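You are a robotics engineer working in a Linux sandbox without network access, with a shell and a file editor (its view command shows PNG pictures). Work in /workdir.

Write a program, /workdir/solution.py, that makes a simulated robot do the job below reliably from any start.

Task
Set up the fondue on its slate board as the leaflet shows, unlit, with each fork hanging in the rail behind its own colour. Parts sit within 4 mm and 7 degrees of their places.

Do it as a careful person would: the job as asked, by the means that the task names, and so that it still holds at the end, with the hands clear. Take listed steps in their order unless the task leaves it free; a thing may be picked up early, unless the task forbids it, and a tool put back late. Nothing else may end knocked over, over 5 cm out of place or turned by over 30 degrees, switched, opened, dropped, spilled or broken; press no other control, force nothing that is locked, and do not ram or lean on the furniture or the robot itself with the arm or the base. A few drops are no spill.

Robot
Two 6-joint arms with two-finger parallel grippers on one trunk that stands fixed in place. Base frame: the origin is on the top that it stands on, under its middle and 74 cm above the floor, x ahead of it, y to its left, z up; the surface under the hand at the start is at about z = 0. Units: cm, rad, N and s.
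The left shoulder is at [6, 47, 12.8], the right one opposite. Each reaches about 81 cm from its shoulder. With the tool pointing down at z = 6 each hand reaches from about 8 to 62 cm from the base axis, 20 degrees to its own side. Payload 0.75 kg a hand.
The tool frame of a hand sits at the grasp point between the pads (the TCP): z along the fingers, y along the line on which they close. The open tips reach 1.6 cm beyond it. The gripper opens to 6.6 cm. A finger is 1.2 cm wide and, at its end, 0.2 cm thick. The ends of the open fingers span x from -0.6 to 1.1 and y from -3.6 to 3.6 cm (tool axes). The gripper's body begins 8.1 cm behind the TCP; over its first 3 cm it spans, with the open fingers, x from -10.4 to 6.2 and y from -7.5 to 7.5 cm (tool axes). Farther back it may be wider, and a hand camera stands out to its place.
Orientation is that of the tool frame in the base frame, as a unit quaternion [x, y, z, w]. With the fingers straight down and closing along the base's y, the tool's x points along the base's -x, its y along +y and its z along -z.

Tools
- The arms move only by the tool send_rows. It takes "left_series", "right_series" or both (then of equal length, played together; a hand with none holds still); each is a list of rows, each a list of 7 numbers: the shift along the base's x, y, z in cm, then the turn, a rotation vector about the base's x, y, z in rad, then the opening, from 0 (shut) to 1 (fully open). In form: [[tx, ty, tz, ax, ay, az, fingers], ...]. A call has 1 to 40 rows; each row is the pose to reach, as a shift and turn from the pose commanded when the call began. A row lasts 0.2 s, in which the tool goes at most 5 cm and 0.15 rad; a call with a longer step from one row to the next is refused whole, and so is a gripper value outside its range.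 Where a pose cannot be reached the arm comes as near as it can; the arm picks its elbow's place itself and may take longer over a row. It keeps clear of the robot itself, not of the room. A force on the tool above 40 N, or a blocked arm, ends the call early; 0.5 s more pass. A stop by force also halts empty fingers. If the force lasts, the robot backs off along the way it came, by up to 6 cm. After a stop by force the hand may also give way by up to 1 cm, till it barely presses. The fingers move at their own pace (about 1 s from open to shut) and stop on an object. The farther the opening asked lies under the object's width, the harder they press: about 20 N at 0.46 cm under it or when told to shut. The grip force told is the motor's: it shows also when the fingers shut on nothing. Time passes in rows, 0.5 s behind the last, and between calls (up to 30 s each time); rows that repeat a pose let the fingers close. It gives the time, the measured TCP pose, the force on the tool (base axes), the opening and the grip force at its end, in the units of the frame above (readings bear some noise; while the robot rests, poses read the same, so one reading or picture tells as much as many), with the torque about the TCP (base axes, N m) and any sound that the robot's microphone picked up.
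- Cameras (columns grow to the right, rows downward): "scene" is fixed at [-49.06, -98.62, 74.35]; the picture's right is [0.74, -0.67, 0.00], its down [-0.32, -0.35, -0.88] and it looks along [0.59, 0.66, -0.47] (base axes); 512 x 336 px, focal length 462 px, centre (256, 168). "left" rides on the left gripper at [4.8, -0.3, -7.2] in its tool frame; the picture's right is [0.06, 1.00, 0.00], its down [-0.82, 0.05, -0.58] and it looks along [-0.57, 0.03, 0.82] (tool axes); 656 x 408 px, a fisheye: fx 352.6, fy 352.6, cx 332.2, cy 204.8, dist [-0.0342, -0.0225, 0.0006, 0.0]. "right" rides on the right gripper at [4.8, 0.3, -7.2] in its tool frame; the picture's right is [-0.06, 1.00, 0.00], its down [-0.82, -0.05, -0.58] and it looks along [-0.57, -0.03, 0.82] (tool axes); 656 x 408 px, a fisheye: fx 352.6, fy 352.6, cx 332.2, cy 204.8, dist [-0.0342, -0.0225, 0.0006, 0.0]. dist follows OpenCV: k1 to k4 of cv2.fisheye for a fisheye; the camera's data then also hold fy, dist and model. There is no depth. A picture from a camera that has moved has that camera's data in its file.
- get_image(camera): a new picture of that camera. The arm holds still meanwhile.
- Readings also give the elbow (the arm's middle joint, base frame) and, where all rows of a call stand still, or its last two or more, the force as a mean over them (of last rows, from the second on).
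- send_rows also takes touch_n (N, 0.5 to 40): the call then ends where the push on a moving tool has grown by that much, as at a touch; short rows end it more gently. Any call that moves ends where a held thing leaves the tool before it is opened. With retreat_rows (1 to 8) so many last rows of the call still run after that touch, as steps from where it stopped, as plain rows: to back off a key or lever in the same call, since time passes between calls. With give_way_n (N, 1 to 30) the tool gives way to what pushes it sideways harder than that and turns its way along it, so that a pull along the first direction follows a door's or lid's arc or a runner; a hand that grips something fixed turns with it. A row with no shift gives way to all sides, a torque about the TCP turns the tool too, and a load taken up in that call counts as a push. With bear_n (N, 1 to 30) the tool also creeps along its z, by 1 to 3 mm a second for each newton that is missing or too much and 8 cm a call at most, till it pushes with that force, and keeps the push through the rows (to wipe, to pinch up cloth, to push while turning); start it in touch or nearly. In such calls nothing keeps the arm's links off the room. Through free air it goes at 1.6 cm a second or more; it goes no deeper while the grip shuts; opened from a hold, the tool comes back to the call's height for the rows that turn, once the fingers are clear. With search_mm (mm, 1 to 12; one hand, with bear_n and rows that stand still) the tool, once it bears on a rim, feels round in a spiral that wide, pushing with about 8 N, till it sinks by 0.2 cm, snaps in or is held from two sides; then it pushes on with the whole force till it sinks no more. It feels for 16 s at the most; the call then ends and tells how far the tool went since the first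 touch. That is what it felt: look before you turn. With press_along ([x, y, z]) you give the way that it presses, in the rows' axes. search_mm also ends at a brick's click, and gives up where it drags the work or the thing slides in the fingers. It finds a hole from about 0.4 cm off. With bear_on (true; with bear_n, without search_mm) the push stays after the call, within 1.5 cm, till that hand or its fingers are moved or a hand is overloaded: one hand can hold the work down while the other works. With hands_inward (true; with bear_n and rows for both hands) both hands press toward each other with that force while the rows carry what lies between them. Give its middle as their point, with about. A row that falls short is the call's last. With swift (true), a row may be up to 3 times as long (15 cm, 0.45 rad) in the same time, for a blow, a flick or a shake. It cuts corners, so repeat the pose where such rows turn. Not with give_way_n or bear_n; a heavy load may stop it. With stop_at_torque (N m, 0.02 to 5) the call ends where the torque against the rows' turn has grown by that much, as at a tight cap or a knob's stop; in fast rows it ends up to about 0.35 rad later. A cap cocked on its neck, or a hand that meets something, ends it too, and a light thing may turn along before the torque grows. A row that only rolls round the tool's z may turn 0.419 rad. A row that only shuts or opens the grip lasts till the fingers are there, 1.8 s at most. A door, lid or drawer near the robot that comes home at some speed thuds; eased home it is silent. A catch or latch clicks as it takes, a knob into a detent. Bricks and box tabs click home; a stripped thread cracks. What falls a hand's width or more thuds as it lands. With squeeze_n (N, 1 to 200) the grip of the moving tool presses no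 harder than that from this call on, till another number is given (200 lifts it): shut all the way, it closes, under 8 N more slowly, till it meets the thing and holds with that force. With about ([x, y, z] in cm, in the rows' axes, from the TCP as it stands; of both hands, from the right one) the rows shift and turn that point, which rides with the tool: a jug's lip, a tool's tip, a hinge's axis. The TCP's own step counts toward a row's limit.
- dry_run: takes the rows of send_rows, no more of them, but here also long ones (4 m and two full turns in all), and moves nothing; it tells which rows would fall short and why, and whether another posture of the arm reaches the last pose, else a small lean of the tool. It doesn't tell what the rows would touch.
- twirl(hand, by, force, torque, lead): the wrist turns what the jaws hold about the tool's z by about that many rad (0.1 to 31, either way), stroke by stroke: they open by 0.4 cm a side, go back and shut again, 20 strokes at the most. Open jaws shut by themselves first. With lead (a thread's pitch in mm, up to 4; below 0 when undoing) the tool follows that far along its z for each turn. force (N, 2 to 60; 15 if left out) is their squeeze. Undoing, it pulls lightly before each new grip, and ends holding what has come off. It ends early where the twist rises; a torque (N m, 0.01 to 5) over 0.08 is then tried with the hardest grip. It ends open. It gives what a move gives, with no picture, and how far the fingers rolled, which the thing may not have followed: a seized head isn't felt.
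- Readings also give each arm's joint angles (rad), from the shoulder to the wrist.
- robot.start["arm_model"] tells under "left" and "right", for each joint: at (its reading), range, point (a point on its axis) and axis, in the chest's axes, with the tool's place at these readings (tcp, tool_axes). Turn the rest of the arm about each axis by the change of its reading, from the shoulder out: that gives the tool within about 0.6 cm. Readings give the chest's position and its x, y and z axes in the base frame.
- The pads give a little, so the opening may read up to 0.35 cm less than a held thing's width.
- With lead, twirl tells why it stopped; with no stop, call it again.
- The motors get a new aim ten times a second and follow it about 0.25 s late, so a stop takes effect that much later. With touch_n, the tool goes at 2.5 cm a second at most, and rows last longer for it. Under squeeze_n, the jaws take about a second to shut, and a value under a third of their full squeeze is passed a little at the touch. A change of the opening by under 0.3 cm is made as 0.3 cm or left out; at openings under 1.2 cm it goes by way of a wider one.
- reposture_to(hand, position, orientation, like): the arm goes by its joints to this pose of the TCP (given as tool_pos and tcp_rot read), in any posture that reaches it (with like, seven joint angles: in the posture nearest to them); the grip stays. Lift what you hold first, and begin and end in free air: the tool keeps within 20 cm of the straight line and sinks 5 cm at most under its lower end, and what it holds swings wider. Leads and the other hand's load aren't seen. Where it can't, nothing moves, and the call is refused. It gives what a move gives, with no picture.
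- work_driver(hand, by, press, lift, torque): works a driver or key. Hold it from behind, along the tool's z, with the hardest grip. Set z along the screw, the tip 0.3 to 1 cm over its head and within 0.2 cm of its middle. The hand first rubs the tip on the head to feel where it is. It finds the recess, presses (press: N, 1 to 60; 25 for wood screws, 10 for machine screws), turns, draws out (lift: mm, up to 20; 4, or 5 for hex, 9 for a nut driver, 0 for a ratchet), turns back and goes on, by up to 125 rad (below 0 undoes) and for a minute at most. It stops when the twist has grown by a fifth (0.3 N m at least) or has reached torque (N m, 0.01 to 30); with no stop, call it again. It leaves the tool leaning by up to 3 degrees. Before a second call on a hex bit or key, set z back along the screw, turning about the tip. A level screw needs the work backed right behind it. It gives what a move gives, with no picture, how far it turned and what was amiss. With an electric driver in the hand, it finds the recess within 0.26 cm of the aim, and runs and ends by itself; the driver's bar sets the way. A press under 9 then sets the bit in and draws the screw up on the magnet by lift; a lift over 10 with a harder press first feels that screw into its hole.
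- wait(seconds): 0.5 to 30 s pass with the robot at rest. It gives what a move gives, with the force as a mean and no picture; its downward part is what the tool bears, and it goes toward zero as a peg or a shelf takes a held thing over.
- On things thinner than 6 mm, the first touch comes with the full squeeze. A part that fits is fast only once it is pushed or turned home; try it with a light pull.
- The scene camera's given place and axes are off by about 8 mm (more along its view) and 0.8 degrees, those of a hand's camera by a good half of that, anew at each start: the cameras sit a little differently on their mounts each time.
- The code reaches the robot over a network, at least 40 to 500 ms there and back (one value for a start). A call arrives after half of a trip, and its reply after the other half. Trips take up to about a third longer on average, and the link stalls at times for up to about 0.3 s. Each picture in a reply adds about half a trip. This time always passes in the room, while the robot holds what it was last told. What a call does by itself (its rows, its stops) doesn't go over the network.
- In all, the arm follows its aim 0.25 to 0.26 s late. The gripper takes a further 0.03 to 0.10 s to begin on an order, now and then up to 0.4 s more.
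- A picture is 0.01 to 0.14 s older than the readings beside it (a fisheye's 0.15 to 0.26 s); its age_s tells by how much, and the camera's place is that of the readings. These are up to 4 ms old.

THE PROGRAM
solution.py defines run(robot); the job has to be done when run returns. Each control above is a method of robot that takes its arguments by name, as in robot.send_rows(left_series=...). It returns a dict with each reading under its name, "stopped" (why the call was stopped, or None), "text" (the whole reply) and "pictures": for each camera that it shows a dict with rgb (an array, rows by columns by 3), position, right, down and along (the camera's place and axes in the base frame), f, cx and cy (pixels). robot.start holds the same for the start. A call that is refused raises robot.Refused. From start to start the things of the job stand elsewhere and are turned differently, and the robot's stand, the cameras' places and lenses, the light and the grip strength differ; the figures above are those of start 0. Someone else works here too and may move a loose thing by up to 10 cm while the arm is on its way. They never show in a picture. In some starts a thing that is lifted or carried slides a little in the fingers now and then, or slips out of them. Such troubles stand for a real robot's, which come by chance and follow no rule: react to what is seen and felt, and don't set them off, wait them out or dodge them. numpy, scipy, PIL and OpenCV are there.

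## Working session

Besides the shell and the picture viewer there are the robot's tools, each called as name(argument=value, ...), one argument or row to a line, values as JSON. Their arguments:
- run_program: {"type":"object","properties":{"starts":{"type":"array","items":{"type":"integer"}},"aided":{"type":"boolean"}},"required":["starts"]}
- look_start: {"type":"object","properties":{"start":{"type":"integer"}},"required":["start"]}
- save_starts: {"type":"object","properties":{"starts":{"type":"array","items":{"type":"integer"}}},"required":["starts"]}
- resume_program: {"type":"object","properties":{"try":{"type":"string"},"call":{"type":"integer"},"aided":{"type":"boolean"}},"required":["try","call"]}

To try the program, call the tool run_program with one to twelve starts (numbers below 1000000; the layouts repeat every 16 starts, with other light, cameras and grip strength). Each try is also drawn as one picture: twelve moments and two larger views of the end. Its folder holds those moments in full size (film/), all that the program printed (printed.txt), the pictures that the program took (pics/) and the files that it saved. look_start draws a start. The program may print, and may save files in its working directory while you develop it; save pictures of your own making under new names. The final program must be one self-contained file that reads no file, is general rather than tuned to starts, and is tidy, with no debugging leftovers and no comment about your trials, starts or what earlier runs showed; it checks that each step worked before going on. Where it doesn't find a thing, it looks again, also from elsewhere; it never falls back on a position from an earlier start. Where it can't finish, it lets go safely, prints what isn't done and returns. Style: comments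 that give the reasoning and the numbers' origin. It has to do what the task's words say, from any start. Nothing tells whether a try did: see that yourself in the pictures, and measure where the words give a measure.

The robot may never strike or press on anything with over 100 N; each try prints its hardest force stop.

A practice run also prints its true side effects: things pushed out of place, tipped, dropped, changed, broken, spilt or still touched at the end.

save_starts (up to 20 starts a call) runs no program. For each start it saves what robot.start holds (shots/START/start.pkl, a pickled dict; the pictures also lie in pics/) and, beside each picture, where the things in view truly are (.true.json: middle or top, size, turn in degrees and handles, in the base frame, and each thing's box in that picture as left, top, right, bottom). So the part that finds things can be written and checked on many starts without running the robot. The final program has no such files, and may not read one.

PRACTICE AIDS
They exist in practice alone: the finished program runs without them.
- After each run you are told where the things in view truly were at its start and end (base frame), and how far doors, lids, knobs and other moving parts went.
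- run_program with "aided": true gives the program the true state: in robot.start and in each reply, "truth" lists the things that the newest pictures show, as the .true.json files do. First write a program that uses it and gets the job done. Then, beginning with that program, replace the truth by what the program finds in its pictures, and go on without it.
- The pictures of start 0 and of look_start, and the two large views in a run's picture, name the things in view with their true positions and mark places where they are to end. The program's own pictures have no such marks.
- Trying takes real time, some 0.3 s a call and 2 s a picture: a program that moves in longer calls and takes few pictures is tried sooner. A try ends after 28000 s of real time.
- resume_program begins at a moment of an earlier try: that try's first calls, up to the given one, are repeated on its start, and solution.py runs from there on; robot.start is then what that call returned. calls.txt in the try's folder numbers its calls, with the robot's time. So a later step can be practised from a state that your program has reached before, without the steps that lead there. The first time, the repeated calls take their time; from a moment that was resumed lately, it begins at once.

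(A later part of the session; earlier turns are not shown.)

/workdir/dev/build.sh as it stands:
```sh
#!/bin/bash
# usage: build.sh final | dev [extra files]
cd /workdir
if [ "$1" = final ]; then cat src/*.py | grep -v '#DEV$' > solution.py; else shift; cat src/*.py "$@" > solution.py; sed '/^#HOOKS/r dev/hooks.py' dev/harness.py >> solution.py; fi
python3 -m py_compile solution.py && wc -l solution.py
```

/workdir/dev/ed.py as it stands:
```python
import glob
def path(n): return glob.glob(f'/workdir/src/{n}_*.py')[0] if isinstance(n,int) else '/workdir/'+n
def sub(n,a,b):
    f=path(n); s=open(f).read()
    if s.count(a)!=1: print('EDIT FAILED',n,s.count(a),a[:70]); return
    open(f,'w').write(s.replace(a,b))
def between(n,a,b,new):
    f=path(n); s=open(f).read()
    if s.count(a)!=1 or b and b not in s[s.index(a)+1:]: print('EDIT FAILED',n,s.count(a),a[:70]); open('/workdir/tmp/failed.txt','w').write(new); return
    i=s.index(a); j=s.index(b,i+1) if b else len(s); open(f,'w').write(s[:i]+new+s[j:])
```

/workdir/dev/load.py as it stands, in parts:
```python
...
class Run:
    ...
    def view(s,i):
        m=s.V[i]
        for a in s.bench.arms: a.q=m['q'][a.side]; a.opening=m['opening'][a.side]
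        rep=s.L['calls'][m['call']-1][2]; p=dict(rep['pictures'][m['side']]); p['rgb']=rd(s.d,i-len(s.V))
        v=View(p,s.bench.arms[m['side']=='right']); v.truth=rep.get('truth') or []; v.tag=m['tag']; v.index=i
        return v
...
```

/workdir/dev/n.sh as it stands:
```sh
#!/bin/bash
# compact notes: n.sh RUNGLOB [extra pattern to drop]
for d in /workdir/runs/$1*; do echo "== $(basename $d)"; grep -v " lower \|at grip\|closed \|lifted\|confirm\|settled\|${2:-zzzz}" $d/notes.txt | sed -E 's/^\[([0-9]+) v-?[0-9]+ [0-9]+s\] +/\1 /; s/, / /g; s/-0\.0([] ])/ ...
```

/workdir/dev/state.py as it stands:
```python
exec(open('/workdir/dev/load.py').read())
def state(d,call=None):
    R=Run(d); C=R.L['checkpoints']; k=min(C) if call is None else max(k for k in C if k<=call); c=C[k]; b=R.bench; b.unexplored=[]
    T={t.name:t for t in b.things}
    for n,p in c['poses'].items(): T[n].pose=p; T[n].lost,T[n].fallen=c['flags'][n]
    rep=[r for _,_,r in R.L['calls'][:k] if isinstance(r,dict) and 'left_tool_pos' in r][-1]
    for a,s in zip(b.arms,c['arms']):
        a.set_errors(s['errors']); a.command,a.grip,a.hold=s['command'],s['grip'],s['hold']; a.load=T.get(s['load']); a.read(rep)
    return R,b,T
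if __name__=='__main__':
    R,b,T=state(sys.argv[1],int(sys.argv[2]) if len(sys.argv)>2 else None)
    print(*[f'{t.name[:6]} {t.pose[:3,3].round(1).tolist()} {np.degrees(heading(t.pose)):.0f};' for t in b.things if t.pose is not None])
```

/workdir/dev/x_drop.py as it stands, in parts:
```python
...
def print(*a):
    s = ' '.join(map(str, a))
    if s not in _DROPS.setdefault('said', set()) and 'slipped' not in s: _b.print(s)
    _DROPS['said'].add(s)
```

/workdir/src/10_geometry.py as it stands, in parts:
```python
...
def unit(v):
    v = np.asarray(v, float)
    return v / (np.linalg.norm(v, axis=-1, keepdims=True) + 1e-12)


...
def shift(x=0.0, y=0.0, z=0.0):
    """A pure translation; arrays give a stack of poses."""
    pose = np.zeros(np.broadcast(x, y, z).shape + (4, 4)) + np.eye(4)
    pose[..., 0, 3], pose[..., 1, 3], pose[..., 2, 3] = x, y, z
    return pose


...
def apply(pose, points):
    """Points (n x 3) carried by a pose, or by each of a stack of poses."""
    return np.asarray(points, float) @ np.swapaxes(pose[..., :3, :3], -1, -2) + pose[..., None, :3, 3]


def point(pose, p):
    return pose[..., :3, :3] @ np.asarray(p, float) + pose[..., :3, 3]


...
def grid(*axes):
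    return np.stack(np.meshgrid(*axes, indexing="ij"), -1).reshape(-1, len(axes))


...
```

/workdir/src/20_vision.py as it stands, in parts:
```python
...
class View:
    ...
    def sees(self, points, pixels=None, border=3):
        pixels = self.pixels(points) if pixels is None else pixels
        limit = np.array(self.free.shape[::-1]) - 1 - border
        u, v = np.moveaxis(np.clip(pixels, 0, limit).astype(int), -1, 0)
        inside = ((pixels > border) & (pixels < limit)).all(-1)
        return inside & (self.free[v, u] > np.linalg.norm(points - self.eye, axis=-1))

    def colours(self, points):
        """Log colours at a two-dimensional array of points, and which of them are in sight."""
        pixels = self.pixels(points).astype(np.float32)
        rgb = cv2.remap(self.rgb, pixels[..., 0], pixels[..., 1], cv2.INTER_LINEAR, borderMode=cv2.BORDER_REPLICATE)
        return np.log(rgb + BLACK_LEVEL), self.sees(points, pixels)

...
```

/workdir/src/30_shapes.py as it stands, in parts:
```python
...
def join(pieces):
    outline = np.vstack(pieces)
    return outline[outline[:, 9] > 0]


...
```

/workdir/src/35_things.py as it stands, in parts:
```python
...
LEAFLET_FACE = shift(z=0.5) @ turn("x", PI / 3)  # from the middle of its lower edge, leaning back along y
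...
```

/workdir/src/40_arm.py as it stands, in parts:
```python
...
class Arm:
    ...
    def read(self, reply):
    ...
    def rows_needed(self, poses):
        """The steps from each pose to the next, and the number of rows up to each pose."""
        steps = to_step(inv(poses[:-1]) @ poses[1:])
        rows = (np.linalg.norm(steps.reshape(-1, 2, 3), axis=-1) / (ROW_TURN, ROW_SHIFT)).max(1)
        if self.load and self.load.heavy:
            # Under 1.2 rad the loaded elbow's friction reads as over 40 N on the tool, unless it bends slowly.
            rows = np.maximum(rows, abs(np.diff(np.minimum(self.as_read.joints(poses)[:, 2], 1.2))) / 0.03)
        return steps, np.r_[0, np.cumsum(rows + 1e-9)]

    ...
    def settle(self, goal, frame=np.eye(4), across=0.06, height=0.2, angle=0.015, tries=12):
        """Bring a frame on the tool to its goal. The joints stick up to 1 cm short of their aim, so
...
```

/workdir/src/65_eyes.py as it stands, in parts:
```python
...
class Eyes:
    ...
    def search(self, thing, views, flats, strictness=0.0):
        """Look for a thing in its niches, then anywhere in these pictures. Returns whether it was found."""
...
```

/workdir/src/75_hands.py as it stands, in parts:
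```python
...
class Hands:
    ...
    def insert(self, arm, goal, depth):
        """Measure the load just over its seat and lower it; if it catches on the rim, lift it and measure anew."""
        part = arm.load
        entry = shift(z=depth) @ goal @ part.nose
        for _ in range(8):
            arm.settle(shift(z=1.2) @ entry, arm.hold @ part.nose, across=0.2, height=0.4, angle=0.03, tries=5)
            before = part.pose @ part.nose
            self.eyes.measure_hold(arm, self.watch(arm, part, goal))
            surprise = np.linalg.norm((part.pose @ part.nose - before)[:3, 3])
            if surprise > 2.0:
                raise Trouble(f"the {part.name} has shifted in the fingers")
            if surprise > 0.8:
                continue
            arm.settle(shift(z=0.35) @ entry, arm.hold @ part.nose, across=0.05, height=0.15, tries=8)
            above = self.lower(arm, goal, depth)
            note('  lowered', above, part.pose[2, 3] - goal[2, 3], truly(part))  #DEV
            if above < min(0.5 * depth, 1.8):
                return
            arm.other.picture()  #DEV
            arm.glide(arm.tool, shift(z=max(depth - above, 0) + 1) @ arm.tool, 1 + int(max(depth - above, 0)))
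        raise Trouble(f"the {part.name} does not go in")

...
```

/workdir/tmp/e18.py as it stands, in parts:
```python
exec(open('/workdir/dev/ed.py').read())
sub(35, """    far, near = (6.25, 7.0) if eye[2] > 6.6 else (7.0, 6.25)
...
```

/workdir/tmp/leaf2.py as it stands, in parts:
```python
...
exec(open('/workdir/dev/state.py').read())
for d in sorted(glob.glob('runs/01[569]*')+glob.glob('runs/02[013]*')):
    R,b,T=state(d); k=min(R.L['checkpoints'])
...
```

run_program(
  starts=[24,25,26,27,28,29,30,31],
)

```text
start 24: the program ran to its end; ended at 1688 s after 1066 calls; force stops 0; side effects: none; picture: runs/027_start24/film.png
truly, at the start (base frame, cm): fondue board middle [51.8, 0.7, 6.3], turned -9.0 degrees; burner holder middle [35.0, 22.3, 1.1], turned -3.0 degrees; fuel tin middle [21.2, -4.1, 1.6], turned 64.0 degrees; flame regulator middle [21.0, -25.6, 0.9], turned -82.0 degrees; pot stand middle [22.5, 20.0, 3.5], turned -115.0 degrees; fondue pot middle [54.9, 28.2, 3.6], turned -71.0 degrees; splash guard middle [28.5, 42.6, 1.1], turned 41.0 degrees; fondue fork middle [34.7, -38.7, 1.8], turned -96.0 degrees; fondue fork middle [36.1, -26.2, 1.8], turned -96.0 degrees; fondue fork middle [33.7, -47.0, 1.8], turned -96.0 degrees; fondue fork middle [35.6, -30.3, 1.8], turned -96.0 degrees; fondue fork middle [34.2, -42.9, 1.8], turned -96.0 degrees; fondue fork middle [35.2, -34.5, 1.8], turned -96.0 degrees; fork rest middle [36.2, -36.8, 0.8], turned -96.0 degrees; leaflet middle [58.7, -36.3, 13.3], turned -98.0 degrees
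truly, at the end (base frame, cm): fondue board middle [51.8, 0.7, 6.3], turned -9.0 degrees; burner holder middle [51.5, -1.5, 2.5], turned 108.0 degrees; flame regulator middle [51.0, -4.1, 5.0], turned -99.0 degrees; pot stand middle [51.4, -1.5, 4.9], turned -9.0 degrees; fondue pot middle [51.4, -1.4, 11.3], turned -9.0 degrees; splash guard middle [51.5, -1.5, 15.2], turned -76.0 degrees; fondue fork middle [43.3, 10.6, 11.3], turned -9.0 degrees; fondue fork middle [47.3, 9.9, 11.3], turned -9.0 degrees; fondue fork middle [51.1, 9.3, 11.3], turned -9.0 degrees; fondue fork middle [55.2, 8.6, 11.3], turned -9.0 degrees; fondue fork middle [59.1, 8.1, 11.3], turned -9.0 degrees; fondue fork middle [63.0, 7.4, 11.3], turned -9.0 degrees; fork rest middle [36.3, -36.8, 0.8], turned -97.0 degrees; leaflet middle [58.7, -36.3, 13.3], turned -98.0 degrees
The fondue is set up.

start 25: the program ran to its end; ended at 1781 s after 1227 calls; force stops 1, the hardest at 40 N; side effects: none; picture: runs/027_start25/film.png
truly, at the start (base frame, cm): fondue board middle [41.9, 5.3, 6.3], turned -91.0 degrees; burner holder middle [17.3, 12.9, 1.1], turned 148.0 degrees; fuel tin middle [14.7, 28.7, 1.6], turned -1.0 degrees; flame regulator middle [23.1, 1.3, 0.9], turned 139.0 degrees; pot stand middle [26.8, 28.0, 3.5], turned -86.0 degrees; fondue pot middle [66.1, 22.1, 3.6], turned 28.0 degrees; splash guard middle [38.6, 54.1, 1.1], turned -180.0 degrees; fondue fork middle [25.2, -27.2, 1.8], turned -112.0 degrees; fondue fork middle [30.0, -15.6, 1.8], turned -112.0 degrees; fondue fork middle [22.0, -35.0, 1.8], turned -112.0 degrees; fondue fork middle [28.4, -19.5, 1.8], turned -112.0 degrees; fondue fork middle [23.6, -31.1, 1.8], turned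 -112.0 degrees; fondue fork middle [26.8, -23.4, 1.8], turned -112.0 degrees; fork rest middle [27.2, -25.8, 0.8], turned -112.0 degrees; leaflet middle [67.1, -21.0, 13.3], turned -81.0 degrees
truly, at the end (base frame, cm): fondue board middle [41.3, 12.4, 6.3], turned -91.0 degrees; burner holder middle [39.1, 12.3, 2.5], turned 72.0 degrees; fuel tin middle [39.1, 12.4, 3.4], turned -135.0 degrees; flame regulator middle [36.6, 12.5, 5.0], turned 180.0 degrees; pot stand middle [39.1, 12.5, 4.9], turned 149.0 degrees; fondue pot middle [39.1, 12.6, 11.3], turned 90.0 degrees; splash guard middle [39.2, 12.5, 15.2], turned -119.0 degrees; fondue fork middle [49.8, 22.3, 11.3], turned -91.0 degrees; fondue fork middle [49.7, 18.3, 11.3], turned -91.0 degrees; fondue fork middle [49.7, 14.2, 11.3], turned -91.0 degrees; fondue fork middle [49.6, 10.3, 11.3], turned -91.0 degrees; fondue fork middle [49.7, 6.3, 11.3], turned -90.0 degrees; fondue fork middle [49.5, 2.3, 11.3], turned -90.0 degrees; fork rest middle [27.2, -25.8, 0.8], turned -112.0 degrees
Setback: the left arm was stopped.
The fondue is set up.

start 26: the program ran to its end; ended at 1366 s after 928 calls; force stops 0; side effects: none; picture: runs/027_start26/film.png
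truly, at the start (base frame, cm): fondue board middle [41.9, -3.4, 6.3], turned -91.0 degrees; burner holder middle [18.5, 2.2, 1.1], turned -172.0 degrees; fuel tin middle [16.0, -10.0, 1.6], turned 160.0 degrees; flame regulator middle [24.8, -15.8, 0.9], turned -80.0 degrees; pot stand middle [22.5, 23.1, 3.5], turned -178.0 degrees; fondue pot middle [54.3, 24.9, 3.6], turned -28.0 degrees; splash guard middle [25.2, 44.7, 1.1], turned -86.0 degrees; fondue fork middle [35.0, -38.4, 1.8], turned -122.0 degrees; fondue fork middle [41.8, -27.7, 1.8], turned -122.0 degrees; fondue fork middle [30.5, -45.5, 1.8], turned -122.0 degrees; fondue fork middle [39.5, -31.3, 1.8], turned -122.0 degrees; fondue fork middle [32.7, -41.9, 1.8], turned -122.0 degrees; fondue fork middle [37.2, -34.8, 1.8], turned -122.0 degrees; fork rest middle [37.2, -37.3, 0.8], turned -122.0 degrees; leaflet middle [69.0, -28.5, 13.3], turned -101.0 degrees
truly, at the end (base frame, cm): fondue board middle [41.9, -3.4, 6.3], turned -91.0 degrees; burner holder middle [39.7, -3.3, 2.5], turned 149.0 degrees; fuel tin middle [39.7, -3.3, 3.4], turned -140.0 degrees; flame regulator middle [37.1, -3.3, 5.0], turned 179.0 degrees; pot stand middle [39.7, -3.4, 4.9], turned 28.0 degrees; fondue pot middle [39.7, -3.4, 11.3], turned -92.0 degrees; splash guard middle [39.7, -3.5, 15.2], turned 121.0 degrees; fondue fork middle [50.5, 6.4, 11.3], turned -92.0 degrees; fondue fork middle [50.5, 2.4, 11.3], turned -92.0 degrees; fondue fork middle [50.3, -1.6, 11.3], turned -91.0 degrees; fondue fork middle [50.3, -5.6, 11.3], turned -91.0 degrees; fondue fork middle [50.1, -9.6, 11.3], turned -91.0 degrees; fondue fork middle [50.1, -13.6, 11.3], turned -92.0 degrees; fork rest middle [37.2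, -37.3, 0.8], turned -122.0 degrees
Setback: the burner holder has slipped out.
The fondue is set up.

start 27: the program ran to its end; ended at 1316 s after 999 calls; force stops 0; side effects: none; picture: runs/027_start27/film.png
truly, at the start (base frame, cm): fondue board middle [37.2, 2.0, 6.3], turned -92.0 degrees; burner holder middle [13.5, 17.6, 1.1], turned 117.0 degrees; fuel tin middle [17.1, -0.3, 1.6], turned 174.0 degrees; flame regulator middle [10.3, -15.6, 0.9], turned -91.0 degrees; pot stand middle [21.9, 29.7, 3.5], turned -96.0 degrees; fondue pot middle [46.1, 33.1, 3.6], turned 156.0 degrees; splash guard middle [22.9, 50.9, 1.1], turned -141.0 degrees; fondue fork middle [30.7, -31.0, 1.8], turned -120.0 degrees; fondue fork middle [37.0, -20.1, 1.8], turned -120.0 degrees; fondue fork middle [26.5, -38.3, 1.8], turned -120.0 degrees; fondue fork middle [34.9, -23.7, 1.8], turned -120.0 degrees; fondue fork middle [28.6, -34.7, 1.8], turned -120.0 degrees; fondue fork middle [32.8, -27.4, 1.8], turned -120.0 degrees; fork rest middle [32.9, -29.8, 0.8], turned -120.0 degrees; leaflet middle [63.5, -21.1, 13.3], turned -80.0 degrees
truly, at the end (base frame, cm): fondue board middle [37.2, 2.0, 6.3], turned -92.0 degrees; burner holder middle [35.0, 2.0, 2.5], turned 40.0 degrees; fuel tin middle [35.0, 2.0, 3.4], turned -128.0 degrees; flame regulator middle [32.5, 2.1, 5.0], turned 178.0 degrees; pot stand middle [35.0, 2.1, 4.9], turned 148.0 degrees; fondue pot middle [35.0, 2.2, 11.3], turned 88.0 degrees; splash guard middle [35.0, 2.1, 15.2], turned -66.0 degrees; fondue fork middle [45.9, 11.6, 11.3], turned -92.0 degrees; fondue fork middle [45.8, 7.7, 11.3], turned -92.0 degrees; fondue fork middle [45.6, 3.7, 11.3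], turned -92.0 degrees; fondue fork middle [45.5, -0.3, 11.3], turned -92.0 degrees; fondue fork middle [45.4, -4.3, 11.3], turned -92.0 degrees; fondue fork middle [45.3, -8.3, 11.3], turned -92.0 degrees; fork rest middle [32.9, -29.8, 0.8], turned -120.0 degrees
The fondue is set up.

start 28: the program ran to its end; ended at 1083 s after 847 calls; force stops 0; side effects: none; picture: runs/027_start28/film.png
truly, at the start (base frame, cm): fondue board middle [36.9, -9.4, 6.3], turned -91.0 degrees; burner holder middle [14.3, -3.6, 1.1], turned -102.0 degrees; fuel tin middle [17.7, -13.5, 1.6], turned 103.0 degrees; flame regulator middle [16.8, -23.3, 0.9], turned -10.0 degrees; pot stand middle [24.7, 14.4, 3.5], turned -97.0 degrees; fondue pot middle [43.1, 18.5, 3.6], turned -1.0 degrees; splash guard middle [33.0, 39.7, 1.1], turned -42.0 degrees; fondue fork middle [33.0, -43.7, 1.8], turned -82.0 degrees; fondue fork middle [31.2, -31.2, 1.8], turned -82.0 degrees; fondue fork middle [34.2, -52.0, 1.8], turned -82.0 degrees; fondue fork middle [31.8, -35.4, 1.8], turned -82.0 degrees; fondue fork middle [33.6, -47.9, 1.8], turned -82.0 degrees; fondue fork middle [32.4, -39.5, 1.8], turned -82.0 degrees; fork rest middle [34.0, -41.4, 0.8], turned -82.0 degrees; leaflet middle [64.4, -39.7, 13.3], turned -102.0 degrees
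truly, at the end (base frame, cm): fondue board middle [36.9, -9.4, 6.3], turned -91.0 degrees; burner holder middle [34.7, -9.3, 2.5], turned 93.0 degrees; fuel tin middle [34.7, -9.4, 3.4], turned 177.0 degrees; flame regulator middle [32.1, -9.4, 5.0], turned 180.0 degrees; pot stand middle [34.7, -9.4, 4.9], turned -91.0 degrees; fondue pot middle [34.7, -9.5, 11.3], turned -91.0 degrees; splash guard middle [34.7, -9.4, 15.2], turned 4.0 degrees; fondue fork middle [45.4, 0.5, 11.3], turned -91.0 degrees; fondue fork middle [45.4, -3.5, 11.3], turned -91.0 degrees; fondue fork middle [45.4, -7.4, 11.3], turned -91.0 degrees; fondue fork middle [45.3, -11.4, 11.3], turned -91.0 degrees; fondue fork middle [45.2, -15.5, 11.3], turned -91.0 degrees; fondue fork middle [45.2, -19.4, 11.3], turned -90.0 degrees; fork rest middle [34.0, -41.4, 0.8], turned -82.0 degrees; leaflet middle [64.4, -39.7, 13.3], turned -102.0 degrees
The fondue is set up.

start 29: the program ran to its end; ended at 1836 s after 1207 calls; force stops 0; side effects: none; picture: runs/027_start29/film.png
truly, at the start (base frame, cm): fondue board middle [46.8, -1.2, 6.3], turned -174.0 degrees; burner holder middle [25.0, -3.7, 1.1], turned -98.0 degrees; fuel tin middle [21.1, 18.6, 1.6], turned 103.0 degrees; flame regulator middle [14.2, 3.0, 0.9], turned -110.0 degrees; pot stand middle [33.9, 21.9, 3.5], turned 119.0 degrees; fondue pot middle [52.9, 22.9, 3.6], turned -65.0 degrees; splash guard middle [28.2, 40.0, 1.1], turned 103.0 degrees; fondue fork middle [26.5, -33.0, 1.8], turned -84.0 degrees; fondue fork middle [25.3, -20.4, 1.8], turned -84.0 degrees; fondue fork middle [27.3, -41.3, 1.8], turned -84.0 degrees; fondue fork middle [25.7, -24.6, 1.8], turned -84.0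 degrees; fondue fork middle [26.9, -37.2, 1.8], turned -84.0 degrees; fondue fork middle [26.1, -28.8, 1.8], turned -84.0 degrees; fork rest middle [27.6, -30.8, 0.8], turned -84.0 degrees; leaflet middle [57.3, -40.1, 13.3], turned -90.0 degrees
truly, at the end (base frame, cm): fondue board middle [46.8, -1.2, 6.3], turned -174.0 degrees; burner holder middle [46.6, 1.0, 2.5], turned -61.0 degrees; fuel tin middle [46.6, 1.0, 3.4], turned 23.0 degrees; flame regulator middle [46.3, 3.7, 5.0], turned 96.0 degrees; pot stand middle [46.5, 1.1, 4.9], turned 66.0 degrees; fondue pot middle [46.5, 1.1, 11.3], turned 6.0 degrees; splash guard middle [46.5, 1.1, 15.2], turned -28.0 degrees; fondue fork middle [57.7, -8.4, 11.3], turned 6.0 degrees; fondue fork middle [53.7, -8.8, 11.3], turned 7.0 degrees; fondue fork middle [49.7, -9.3, 11.3], turned 6.0 degrees; fondue fork middle [45.7, -9.8, 11.3], turned 6.0 degrees; fondue fork middle [41.8, -10.2, 11.3], turned 6.0 degrees; fondue fork middle [37.7, -10.7, 11.3], turned 7.0 degrees; fork rest middle [27.6, -30.8, 0.8], turned -84.0 degrees; leaflet middle [57.3, -40.1, 13.3], turned -90.0 degrees
The fondue is set up.

start 30: the program ran to its end; ended at 1328 s after 952 calls; force stops 0; side effects: none; picture: runs/027_start30/film.png
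truly, at the start (base frame, cm): fondue board middle [41.4, -1.5, 6.3], turned -94.0 degrees; burner holder middle [14.7, -12.8, 1.1], turned 95.0 degrees; fuel tin middle [25.6, -0.8, 1.6], turned -95.0 degrees; flame regulator middle [16.0, -1.4, 0.9], turned -109.0 degrees; pot stand middle [18.2, 18.7, 3.5], turned 27.0 degrees; fondue pot middle [49.8, 29.4, 3.6], turned 20.0 degrees; splash guard middle [28.1, 41.1, 1.1], turned -48.0 degrees; fondue fork middle [28.7, -37.2, 1.8], turned -106.0 degrees; fondue fork middle [32.1, -25.1, 1.8], turned -106.0 degrees; fondue fork middle [26.4, -45.3, 1.8], turned -106.0 degrees; fondue fork middle [31.0, -29.1, 1.8], turned -106.0 degrees; fondue fork middle [27.5, -41.2, 1.8], turned -106.0 degrees; fondue fork middle [29.8, -33.1, 1.8], turned -106.0 degrees; fork rest middle [30.5, -35.5, 0.8], turned -106.0 degrees; leaflet middle [67.4, -35.3, 13.3], turned -86.0 degrees
truly, at the end (base frame, cm): fondue board middle [41.4, -1.5, 6.3], turned -94.0 degrees; burner holder middle [39.1, -1.4, 2.5], turned -15.0 degrees; fuel tin middle [39.2, -1.4, 3.4], turned -159.0 degrees; flame regulator middle [36.6, -1.2, 5.0], turned 176.0 degrees; pot stand middle [39.2, -1.3, 4.9], turned -94.0 degrees; fondue pot middle [39.2, -1.2, 11.3], turned -94.0 degrees; splash guard middle [39.3, -1.3, 15.2], turned 157.0 degrees; fondue fork middle [50.3, 8.0, 11.3], turned -94.0 degrees; fondue fork middle [50.1, 4.0, 11.3], turned -94.0 degrees; fondue fork middle [49.8, 0.0, 11.3], turned -94.0 degrees; fondue fork middle [49.6, -4.0, 11.3], turned -94.0 degrees; fondue fork middle [49.3, -8.0, 11.3], turned -94.0 degrees; fondue fork middle [49.1, -11.9, 11.3], turned -94.0 degrees; fork rest middle [30.5, -35.5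, 0.8], turned -106.0 degrees
The fondue is set up.

start 31: the program ran to its end; ended at 1430 s after 977 calls; force stops 0; side effects: none; picture: runs/027_start31/film.png
truly, at the start (base frame, cm): fondue board middle [44.0, 4.1, 6.3], turned 177.0 degrees; burner holder middle [16.4, 11.1, 1.1], turned 20.0 degrees; fuel tin middle [21.0, -0.3, 1.6], turned 24.0 degrees; flame regulator middle [37.3, -13.0, 0.9], turned 8.0 degrees; pot stand middle [26.7, 25.0, 3.5], turned -89.0 degrees; fondue pot middle [47.8, 31.6, 3.6], turned -151.0 degrees; splash guard middle [26.9, 45.3, 1.1], turned 72.0 degrees; fondue fork middle [31.6, -33.4, 1.8], turned -85.0 degrees; fondue fork middle [30.5, -20.8, 1.8], turned -85.0 degrees; fondue fork middle [32.3, -41.8, 1.8], turned -85.0 degrees; fondue fork middle [30.9, -25.0, 1.8], turned -85.0 degrees; fondue fork middle [31.9, -37.6, 1.8], turned -85.0 degrees; fondue fork middle [31.2, -29.2, 1.8], turned -85.0 degrees; fork rest middle [32.7, -31.2, 0.8], turned -85.0 degrees; leaflet middle [58.9, -31.5, 13.3], turned -98.0 degrees
truly, at the end (base frame, cm): fondue board middle [44.0, 4.1, 6.3], turned 177.0 degrees; burner holder middle [44.0, 6.3, 2.5], turned 146.0 degrees; fuel tin middle [44.0, 6.3, 3.4], turned 35.0 degrees; flame regulator middle [44.1, 9.1, 5.0], turned 87.0 degrees; pot stand middle [44.1, 6.3, 4.9], turned 57.0 degrees; fondue pot middle [44.1, 6.2, 11.3], turned 178.0 degrees; splash guard middle [44.1, 6.2, 15.2], turned -89.0 degrees; fondue fork middle [53.6, -4.8, 11.3], turned -3.0 degrees; fondue fork middle [49.5, -4.6, 11.3], turned -3.0 degrees; fondue fork middle [45.5, -4.4, 11.3], turned -1.0 degrees; fondue fork middle [41.5, -4.2, 11.3],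 turned -3.0 degrees; fondue fork middle [37.5, -4.0, 11.3], turned -3.0 degrees; fondue fork middle [33.5, -3.8, 11.3], turned -3.0 degrees; fork rest middle [32.7, -31.2, 0.8], turned -85.0 degrees; leaflet middle [58.9, -31.5, 13.3], turned -98.0 degrees
The fondue is set up.
```

```bash
cd /workdir && ls runs/027_start25 | head -20; grep -n -B6 -A8 "STOP" runs/027_start25/notes.txt | cut -c1-330; grep "calib " runs/027_start25/notes.txt | cut -c1-260
```

```text
calls.txt
film
film.png
log.pkl
notes.txt
pics
printed.txt
solution.py
497-[1122 v135 1612s] MOVE fondue pot left 2.591 tilt 36.0 0.0 [0.0, -2.2, 7.7]
498-[1129 v136 1627s]   confirm#82 153 0.66 0.66 turn [0.0, -0.0, 0.01] nose [-0.02, 0.22, 0.07]
499-[1134 v137 1632s]   confirm#83 113 0.82 0.82 turn [0.0, -0.0, -0.0] nose [0.05, 0.03, -0.04]
500-[1138 v137 1636s]   at grip [0.002, 0.002, -0.0] [-0.028, -0.11, 0.032] 0.645
501-[1139 v137 1639s]   closed 0.44 [-0.002, 0.008, 0.013] [-0.13, 0.177, -0.003]
502-[1142 v137 1643s]   lifted 0.46 [-0.007, -0.006, 0.001] [-0.051, 0.048, 0.221] -2.832
503:[1143 v137 1645s] STOP stopped in row 6 (left hand): the force on the tool passed its limit at 40 N (the readings are from after the stop); the commanded pose is now the measured one t: 1645.3 | left_tool_pos: [65.9, 28.46, 9.64] | left_tcp_rot: [0.187, 0.952, -0.006, 0.242] | left_wrist_force: [3.6, -0.2, -0.1] | left_torqu
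504-[1143 v137 1645s] TROUBLE the left arm was stopped
505-[1149 v137 1667s]     view 146 2.581 [0, 0, 0, 0, 0, 0, 1, 1, 0] 23.0 1.15 -75.0 2.4
506-[1153 v138 1674s]     view 146 3.626 [0, 0, 0, 0, 0, 0, 1, 1, 0] 37.0 1.15 -120.0 2.7
507-[1156 v139 1678s]   hold#84 342 0.76  turn [0.08, 0.0, -0.04] nose [-0.15, 0.21, -0.54]
508-[1158 v139 1682s]     lower 0.949 [0.032, -0.009] [-0.013, -0.005, 0.0] lag -0.569 owed 0.0 0.46
509-[1159 v139 1683s]     lower 0.836 [-0.022, -0.018] [-0.004, 0.002, -0.006] lag -0.427 owed 0.187 0.46
510-[1160 v139 1684s]     lower 0.787 [-0.071, 0.008] [0.005, 0.008, -0.008] lag 0.006 owed 0.438 0.43
511-[1161 v139 1685s]     lower 0.518 [0.013, 0.106] [0.009, 0.007, 0.001] lag 0.365 owed 0.0 0.41
[15 v3 28s] calib view rejected
[18 v4 34s] calib view rejected
[22 v5 45s] calib view rejected
[69 v18 139s] calib [0, 0, 2, 17, 19, 20, 21, 22, 23, 24, 25, 27, 32, 34, 35, 44, 45, 46] [3] 0.727 [42.375, 4.886, -1.597, -0.636, 7.083, 0.012] [-0.015, -0.001, 0.001, 0.059, -0.025, -0.004, 0.102, 0.014, 0.02, 0.002, 0.001, 0.001, -0.225, -0.316, 0.37] [-0.
```

View /workdir/runs/027_start25/film.png

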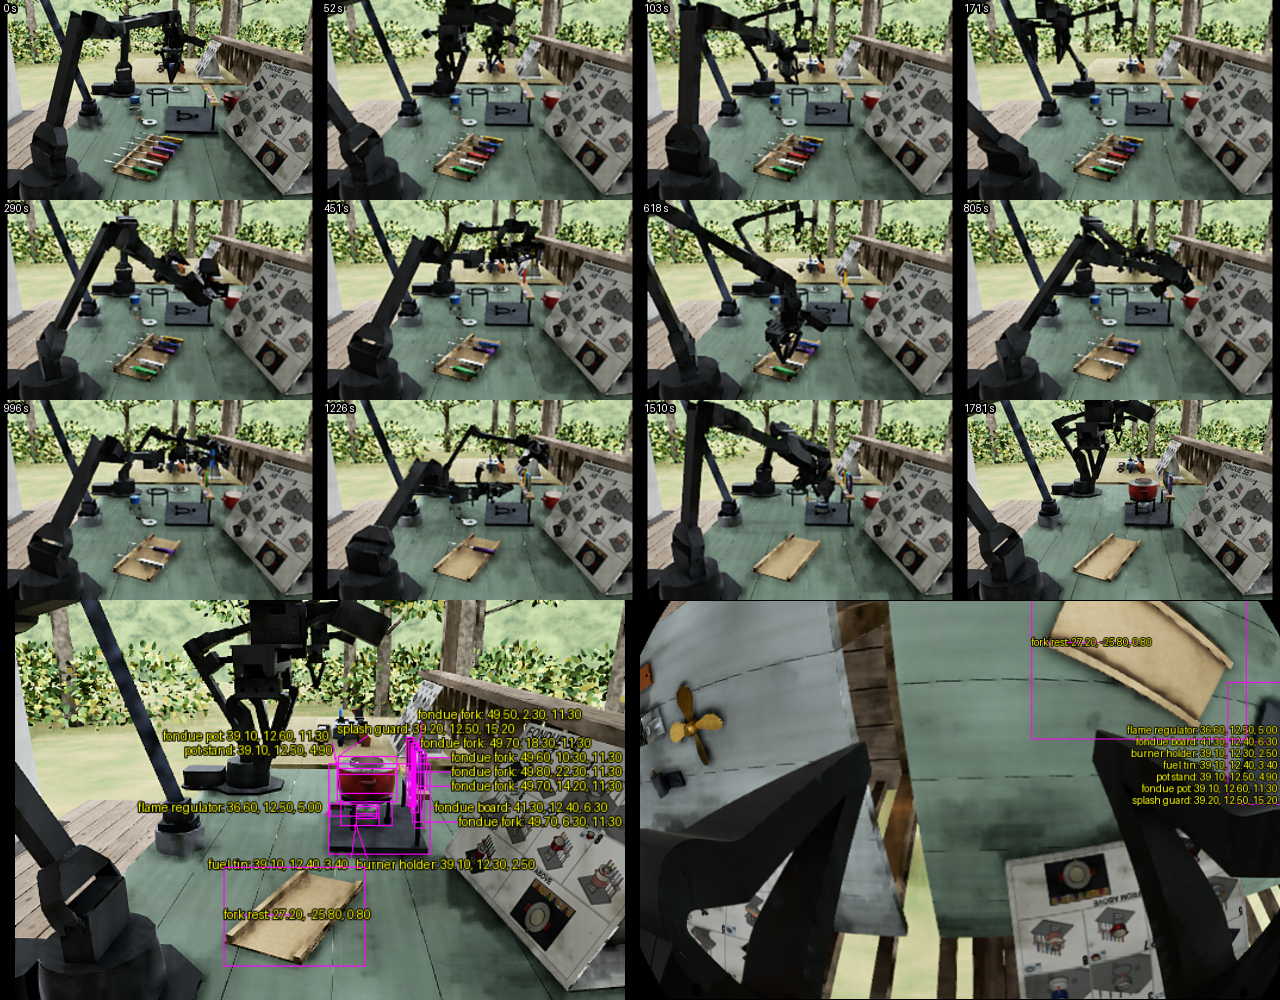

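```bash
cd /workdir && cat > tmp/stop.py <<'E'
__name__='x'
exec(open('/workdir/dev/state.py').read())
R,b,T=state('runs/027_start25'); C=R.L['calls']; arm=b.arms[0]
np.set_printoptions(precision=3,suppress=True,linewidth=160)
for i in range(1139,1147):
    n,kw,r=C[i]; print(i,len(kw.get('left_series',[])),r['left_tool_pos'],r['left_wrist_force'],r['left_joint angles'],r['stopped'] and 'STOP', r.get('sound'))
print(np.array(C[1142][1]['left_series'])[:10]); print(C[1142][2]['text'][-200:])
E
OMP_NUM_THREADS=1 python3 tmp/stop.py; dev/n.sh 027 "view \|free \|inspect\|MOVE\|hold#\|placed\|lowered\|calib \[" | cut -c1-130 | head -70
```

```text
1139 4 [67.44, 27.79, 6.17] [7.2, -3.1, -7.4] [0.314, 0.731, 0.0, 1.122, -0.056, 0.702, -0.014] None None
1140 5 [67.76, 27.72, 7.87] [17.1, -5.5, -7.2] [0.314, 0.726, 0.0, 1.075, -0.056, 0.752, -0.017] None None
1141 1 [67.72, 27.53, 9.47] [5.5, -1.5, -10.5] [0.318, 0.705, 0.0, 1.065, -0.056, 0.77, -0.017] None None
1142 14 [65.9, 28.46, 9.64] [3.6, -0.2, -0.1] [0.314, 0.693, 0.0, 1.038, -0.056, 0.925, -0.052] STOP None
1143 19 [51.54, 40.84, 20.37] [13.2, -4.0, -3.4] [0.354, 0.147, 0.0, 1.58, -0.571, 1.19, 1.091] None None
1144 14 [36.75, 36.33, 24.0] [-5.3, 5.6, -7.7] [0.719, -0.094, 0.0, 1.787, -0.658, 1.609, 1.787] None None
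1145 11 [34.99, 17.06, 19.16] [-4.4, 10.7, -5.4] [1.101, 0.276, 0.0, 1.482, -0.667, 1.604, 1.895] None None
1146 4 [35.47, 16.68, 17.29] [-0.9, -0.6, -0.8] [1.096, 0.307, 0.0, 1.499, -0.668, 1.562, 1.923] None None
[[ -0.181   0.283  -0.871   0.017   0.025  -0.009   0.   ]
 [ -0.603   0.58   -0.116   0.027   0.04   -0.012   0.   ]
 [ -1.337   0.861   2.524   0.027   0.04   -0.009   0.   ]
 [ -2.196   1.181   5.122   0.027   0.04   -0.006   0.   ]
 [ -3.177   1.538   7.671   0.027   0.039  -0.003   0.   ]
 [ -4.279   1.932  10.165   0.026   0.039   0.      0.   ]
 [ -5.501   1.933  12.37    0.026   0.038   0.012   0.   ]
 [ -6.94   -0.192  13.367   0.024   0.03    0.074   0.   ]
 [ -8.652  -2.085  14.399   0.021   0.022   0.149   0.   ]
 [-10.624  -3.675  15.437   0.017   0.012   0.236   0.   ]]
0]]
stops so far: 1, the hardest at 40 N
stopped in row 6 (left hand): the force on the tool passed its limit at 40 N (the readings are from after the stop); the commanded pose is now the measured one
== 027_start24
222 register#21 0 0  turn [0 0 0] nose [0 0 0]
418 register#33 0 0  turn [0 0 0] nose [0 0 0]
845 register#63 107 .59  turn [0 0 0] nose [.09 .02 .02]
979 register#74 79 .58  turn [0 0 0] nose [-.04 -.07 .1]
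1066 cpu 106.346
== 027_start25
174 register#17 0 0  turn [0 0 0] nose [0 0 0]
314 register#26 10 .9  turn [0 0 0] nose [.06 -.01 .01]
473 register#36 9 1.0  turn [0 0 0] nose [.08 -.03 -.03]
852 register#60 127 .57  turn [0 0 0] nose [-.01 .06 -.07]
1143 STOP stopped in row 6 (left hand): the force on the tool passed its limit at 40 N (the readings are from after the stop); the
1143 TROUBLE the left arm was stopped
1227 cpu 111.41
== 027_start26
225 register#21 0 0  turn [0 0 0] nose [0 0 0]
589 STOP stopped in row 7 (right hand): the held thing left the tool; the commanded pose is now the measured one t: 855.1 | left_t
589 TROUBLE the burner holder has slipped out
602 search burner holder#46 244 .93 .93 turn [0 0 .24] nose [-5.95 .99 -7.2]
838 register#65 123 .59  turn [-.01 0 0] nose [-.14 -.28 .34]
841 register#66 107 .5  turn [0 0 0] nose [-.02 -.04 .01]
924 register#73 63 .59  turn [0 0 0] nose [-.05 .07 .04]
928 cpu 81.891
== 027_start27
241 register#22 8 .62  turn [0 0 0] nose [.01 .03 0]
676 register#50 127 .59  turn [0 0 0] nose [-.02 -.04 -.04]
910 register#70 79 .58  turn [0 0 0] nose [-.07 .02 -.06]
947 register#74 45 .53  turn [0 0 0] nose [.03 0 0]
999 cpu 91.521
== 027_start28
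744 register#57 75 .52  turn [0 0 0] nose [0 -.03 .03]
847 cpu 73.606
== 027_start29
159 register#17 24 .38  turn [0 0 0] nose [.02 -.03 .11]
246 register#23 0 0  turn [0 0 0] nose [0 0 0]
322 register#29 22 .5  turn [0 0 0] nose [.03 -.04 .07]
398 register#34 25 .52  turn [0 0 0] nose [-.02 -.01 -.01]
459 register#39 9 .78  turn [0 0 0] nose [-.01 .01 .03]
599 register#49 26 .62  turn [0 0 0] nose [.03 .01 -.07]
665 register#54 21 .24  turn [0 0 0] nose [.02 -.02 .01]
733 register#59 14 0  turn [0 0 0] nose [0 0 .02]
1087 register#86 5 .8  turn [0 0 0] nose [.01 0 .02]
1087 register#87 93 .58  turn [0 0 -.01] nose [.33 0 -.19]
1207 cpu 96.777
== 027_start30
234 register#21 0 0  turn [0 0 0] nose [0 0 0]
939 register#73 53 .53  turn [0 0 0] nose [-.09 .06 -.04]
941 register#74 36 .58  turn [0 0 0] nose [-.07 -.05 .01]
952 cpu 75.269
== 027_start31
274 register#23 26 .19  turn [0 0 0] nose [-.05 .05 .04]
340 register#29 30 .33  turn [0 0 0] nose [-.09 .02 .02]
407 register#34 30 .4  turn [0 0 0] nose [-.11 .1 0]
473 register#39 23 .3  turn [0 0 0] nose [-.08 .12 0]
534 register#44 16 .06  turn [0 0 0] nose [-.07 .1 0]
686 search flame regulator#57 328 .89 .89 turn [0 0 0] nose [.1 -.13 -.02]
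818 register#69 58 .53  turn [0 0 0] nose [.03 .03 -.08]
824 register#70 44 .59  turn [0 0 0] nose [.08 -.01 -.12]
882 register#76 44 .59  turn [0 0 0] nose [.03 .03 .02]
882 register#77 93 .85  turn [-.05 -.02 3.14] nose [-.14 .13 -.73]
885 register#78 72 .56  turn [0 0 0] nose [.06 .06 -.07]
904 register#80 44 .59  turn [0 0 0] nose [.11 0 -.11]
932 register#82 61 .52  turn [0 0 0] nose [.02 -.02 .04]
950 register#84 45 .47  turn [0 0 0] nose [.08 -.02 -.04]
974 register#86 45 .53  turn [0 0 0] nose [.08 -.04 -.04]
977 cpu 93.77
```

```bash
cd /workdir && awk -F'[[ ]' '$2>=835' runs/027_start31/notes.txt | grep -v "view \|at grip\|closed" | sed -E 's/, / /g; s/([[ -])0\./\1./g' | cut -c1-150
```

```text
[835 v109 1238s]     lower .157 [.071 -.007] [.003 -.0 .004] lag -.161 owed .0 .38
[836 v109 1239s]     lower -.115 [.08 -.075] [.001 -.001 .0] lag -.222 owed .0 .38
[836 v109 1239s]   lowered -.115 -.115 
[846 v111 1249s]     free .748 [.01 -.03 -.05 .08 .15 .07] home .681 2
[846 v111 1249s]   inspect#72 250 .75  turn [.01 -.04 -.05] nose [.17 .07 .19]
[852 v113 1258s]     free .791 [.01 -.02 .01 -.04 -.04 .27] home .724 2
[852 v113 1258s]   inspect#73 387 .79  turn [.0 .01 .05] nose [-.13 -.19 .2]
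[852 v113 1258s]   placed [.01 -.02 .01 -.04 -.04 .27] 
[852 v113 1258s] MOVE splash guard left 1.491 tilt 18.0 .0 [.0 -2.2 14.1]
[859 v114 1271s]   confirm#74 94 1.0 1.0 turn [.0 .0 -.0] nose [.06 .1 .08]
[863 v115 1275s]   confirm#75 81 1.0 1.0 turn [-.0 .0 .0] nose [-.02 -.05 -.0]
[874 v115 1287s]   lifted .29 [-.005 .0 -.002] [-.049 -.06 -.043] -.333
[882 v116 1306s]   register#76 44 .59  turn [.0 -.0 -.0] nose [.03 .03 .02]
[882 v116 1306s]   register#77 93 .85  turn [-.05 -.02 3.14] nose [-.14 .13 -.73]
[885 v117 1312s]   register#78 72 .56  turn [.0 -.0 .0] nose [.06 .06 -.07]
[885 v117 1312s]   hold#79 221 .84  turn [-.07 -.0 .0] nose [.1 -.21 .25]
[889 v117 1316s]     lower 1.161 [-.01 .011] [.008 .005 -.003] lag .415 owed .0 .19
[890 v117 1317s]     lower 1.011 [.01 .079] [.005 .005 -.002] lag 1.195 owed .0 .19
[891 v117 1318s]     lower .721 [.01 .109] [.005 .005 -.002] lag 1.198 owed .0 .19
[892 v117 1319s]     lower .711 [.01 .119] [.005 .005 -.002] lag 1.481 owed .29 .19
[893 v117 1320s]     lower .436 [.081 .114] [.007 .003 -.002] lag .872 owed .0 .19
[894 v117 1321s]     lower .411 [.077 .106] [.008 .005 -.002] lag 1.692 owed .276 .19
[895 v117 1322s]     lower .411 [.057 .126] [.008 .005 -.002] lag 1.901 owed .576 .19
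[896 v117 1323s]     lower .412 [.046 .153] [.017 .011 .002] lag 1.947 owed .876 .19
[897 v117 1324s]   lowered .412 .412 
[904 v119 1334s]   register#80 44 .59  turn [-.0 -.0 .0] nose [.11 -.0 -.11]
[908 v120 1343s]   hold#81 202 .92  turn [.0 .0 -.0] nose [-.2 .1 -.05]
[916 v120 1351s]     lower 1.242 [-.094 .057] [.002 .002 -.003] lag -.925 owed .0 .19
[917 v120 1352s]     lower .978 [-.004 -.03] [.0 .001 -.001] lag -.561 owed .0 .19
[918 v120 1353s]     lower .903 [-.029 -.068] [.001 .002 -.001] lag -.212 owed .225 .19
[919 v120 1354s]     lower .654 [-.057 -.047] [.006 .009 -.002] lag -.025 owed .0 .19
[920 v120 1355s]     lower .614 [-.023 -.023] [.01 .006 -.001] lag 1.077 owed .261 .19
[921 v120 1356s]     lower .62 [-.027 -.021] [.011 .008 -.001] lag 1.377 owed .566 .19
[922 v120 1357s]     lower .61 [-.027 -.001] [.011 .008 -.001] lag 1.667 owed .856 .19
[923 v120 1358s]   lowered .61 .701 
[932 v123 1373s]   register#82 61 .52  turn [-.0 -.0 -.0] nose [.02 -.02 .04]
[932 v123 1373s]   hold#83 203 .87  turn [.06 .01 .0] nose [-.01 .02 .14]
[934 v123 1375s]     lower .956 [-.008 .023] [-.001 -.004 -.002] lag -.776 owed .0 .19
[935 v123 1376s]     lower .708 [.027 .002] [-.001 -.003 .001] lag -.72 owed .0 .19
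[936 v123 1377s]     lower .472 [.083 -.019] [.001 .001 .005] lag -.665 owed .0 .19
[937 v123 1378s]     lower .447 [-.007 .033] [.005 .005 .002] lag .474 owed .275 .19
[938 v123 1379s]     lower .446 [-.006 .028] [.005 .005 .001] lag .734 owed .574 .19
[939 v123 1380s]     lower .447 [-.007 .046] [.013 .009 .0] lag 1.03 owed .876 .19
[940 v123 1382s]   lowered .447 .588 
[950 v126 1395s]   register#84 45 .47  turn [.0 -.0 .0] nose [.08 -.02 -.04]
[950 v126 1395s]   hold#85 221 .89  turn [.01 -.01 .0] nose [-.1 .04 -.13]
[958 v126 1404s]     lower .999 [.057 -.045] [.001 .004 -.006] lag .401 owed .0 .19
[959 v126 1405s]     lower .688 [.03 .065] [.004 .007 -.008] lag .719 owed .0 .19
[960 v126 1406s]     lower .372 [.142 .109] [.002 -.0 .0] lag .719 owed .0 .19
[961 v126 1407s]     lower .333 [.121 .133] [.001 -.0 .002] lag .98 owed .261 .19
[962 v126 1408s]     lower .242 [.079 .193] [.007 .0 .0] lag 1.189 owed .47 .19
[963 v126 1409s]     lower .234 [.073 .214] [.016 .002 -.0] lag 1.052 owed .754 .19
[964 v126 1410s]   lowered .234 .439 
[974 v128 1419s]   register#86 45 .53  turn [.0 -.0 .0] nose [.08 -.04 -.04]
[974 v128 1419s]     free .879 [-.0 .0 -.0 -.04 .12 .1] home .878 1
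[974 v128 1419s]   inspect#87 98 .88  turn [.02 -.0 -.0] nose [.18 .04 -.43]
[974 v128 1419s]   placed [.0 .0 -.0 -.06 .17 .01] 
[977 v128 1430s] cpu 93.77
```

```bash
cd /workdir && cat > dev/lowered.py <<'E'
import glob,re,sys,collections
out=collections.defaultdict(list)
for d in sorted(sum((glob.glob('/workdir/runs/'+p) for p in sys.argv[1:]),[])):
    name=None;cur=[]
    for l in open(d+'/notes.txt'):
        m=re.search(r'MOVE (\w+ \w+)',l)
        if m:
            name=m.group(1) if 'fork' not in m.group(1) else 'fork'; cur=[]; out[name].append(cur)
        m=re.search(r'lowered (\S+)',l)
        if m: cur.append(int(round(100*float(m.group(1)))))
for n,v in out.items():
    if n=='fork': print(n,len(v),[c for c in v if len(c)>1 or c and c[0]>40])
    else: print(n,' '.join('/'.join(map(str,c)) for c in v if c))
E
python3 dev/lowered.py "019*" "020*" "021*" "027*"
```

```text
fork 190 [[970, 972, 973, 969, 961, 974, 966, 969, 967, 967, 965, 967, 965, 964, 967, 963, 957, 962, 963, 959, 965, 972, 966, 969, 974, 975, 972, 974, 5], [980, 983, 974, 977, 973, 1], [967, -7], [969, 967, 959, 967, 964, 956, 959, 685, 683, 57], [952, -1], [969, -9], [970, -10], [966, -9], [937, 957, -5], [967, 968, 970, 972, 1], [1007, 18], [966, -11], [853, 10], [963, -13]]
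burner holder 3 16 14 16 20 14 18 21 16 11 19 6 13 4 2 10 8 2 -1 6 9 18 16 -6 14
fuel tin 7 4 8 7 7 5 1 11 4 16 5 160/8 2 0 -1 155/12 18 17 6 6 2 157/7 7 4
flame regulator 0 8 -5 15 -6 -6 -1 -6 -11 -2 1 41 -3 -2 -2 65/0 47/57/-1 0 -1 3 0 -2 1 -2
pot stand -6 0 -1 -4 1 -3 -8 2 12 -4 104/18 -8 0 -1 65/2 -4 2 2 0 -4 -3 10 -5 11
fondue pot 32 7 11 10 28 20 12 19 2 18 14 54/51/40/65/23 67/43/34 4 27 30 38/32 10 6 11 28 20 41/48/20 15 31 -12
splash guard 40/17 21 28 -1 26 11 39/24 26 24 8 55/19 39/29 28 24 17 42/28 21 18 28 28 20 16 26 47/39/40/38/64/27 15 41/61/45/23
```

```bash
cd /workdir && python3 - <<'E'
exec(open('/workdir/dev/ed.py').read())
sub(40,'[:, 2], 1.2))) / 0.03)','[:, 2], 1.2))) / 0.02)')
sub(75,'''        for _ in range(8):
            arm.settle(shift(z=1.2)''','''        for tries in range(8):
            arm.settle(shift(z=1.2)''')
sub(75,'''            if above < min(0.5 * depth, 1.8):
''','''            # Half way in it has passed the rim. If it keeps stopping just short of that, its height is misjudged.
            if above < min(0.5 * depth, 1.8) + 0.03 * tries:
''')
E
cat > tmp/plans.py <<'E'
__name__='x'
exec(open('/workdir/dev/state.py').read())
from PIL import Image
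tiles={}
for d in sorted(glob.glob('runs/01[569]*')+glob.glob('runs/02[017]*')):
    n=int(d.split('start')[1])%16
    R,b,T=state(d)
    f=[f for f in R.L['fits'] if f['name']=='leaflet'][0]; P=f['pose']@LEAFLET_FACE
    c=point(P,(10,4.2,0)); best=None
    k=min(R.L['checkpoints'])
    for i in range(0,len(R.V)):
        if i>45: break
        v=R.view(i)
        if v.sees(apply(P,[(4,0.5,0),(16,0.5,0),(4,8,0),(16,8,0),(10,4,0)])).all():
            m=unit(v.eye-c)@P[:3,2]/np.linalg.norm(v.eye-c)**2
            if best is None or m>best[0]: best=(m,v)
    if best and (n not in tiles or best[0]>tiles[n][0]):
        g=grid(np.linspace(9,0,130),np.linspace(3,17,200),[0])[:,[1,0,2]]
        col,_=best[1].colours(apply(P,g).reshape(130,200,3)); im=np.exp(col)-12
        im=np.clip((im/np.percentile(im,97)).clip(0)**0.7*255,0,255).astype(np.uint8).copy(); cv2.putText(im,str(n),(2,12),0,0.45,(255,0,255),1)
        tiles[n]=(best[0],im)
im=np.vstack([np.hstack([tiles.get(4*r+c,(0,np.zeros((130,200,3),np.uint8)))[1] for c in range(4)]) for r in range(4)])
Image.fromarray(im).save('tmp/plans16.png')
E
dev/build.sh dev; OMP_NUM_THREADS=1 python3 tmp/plans.py
```

```text
2211 solution.py
```

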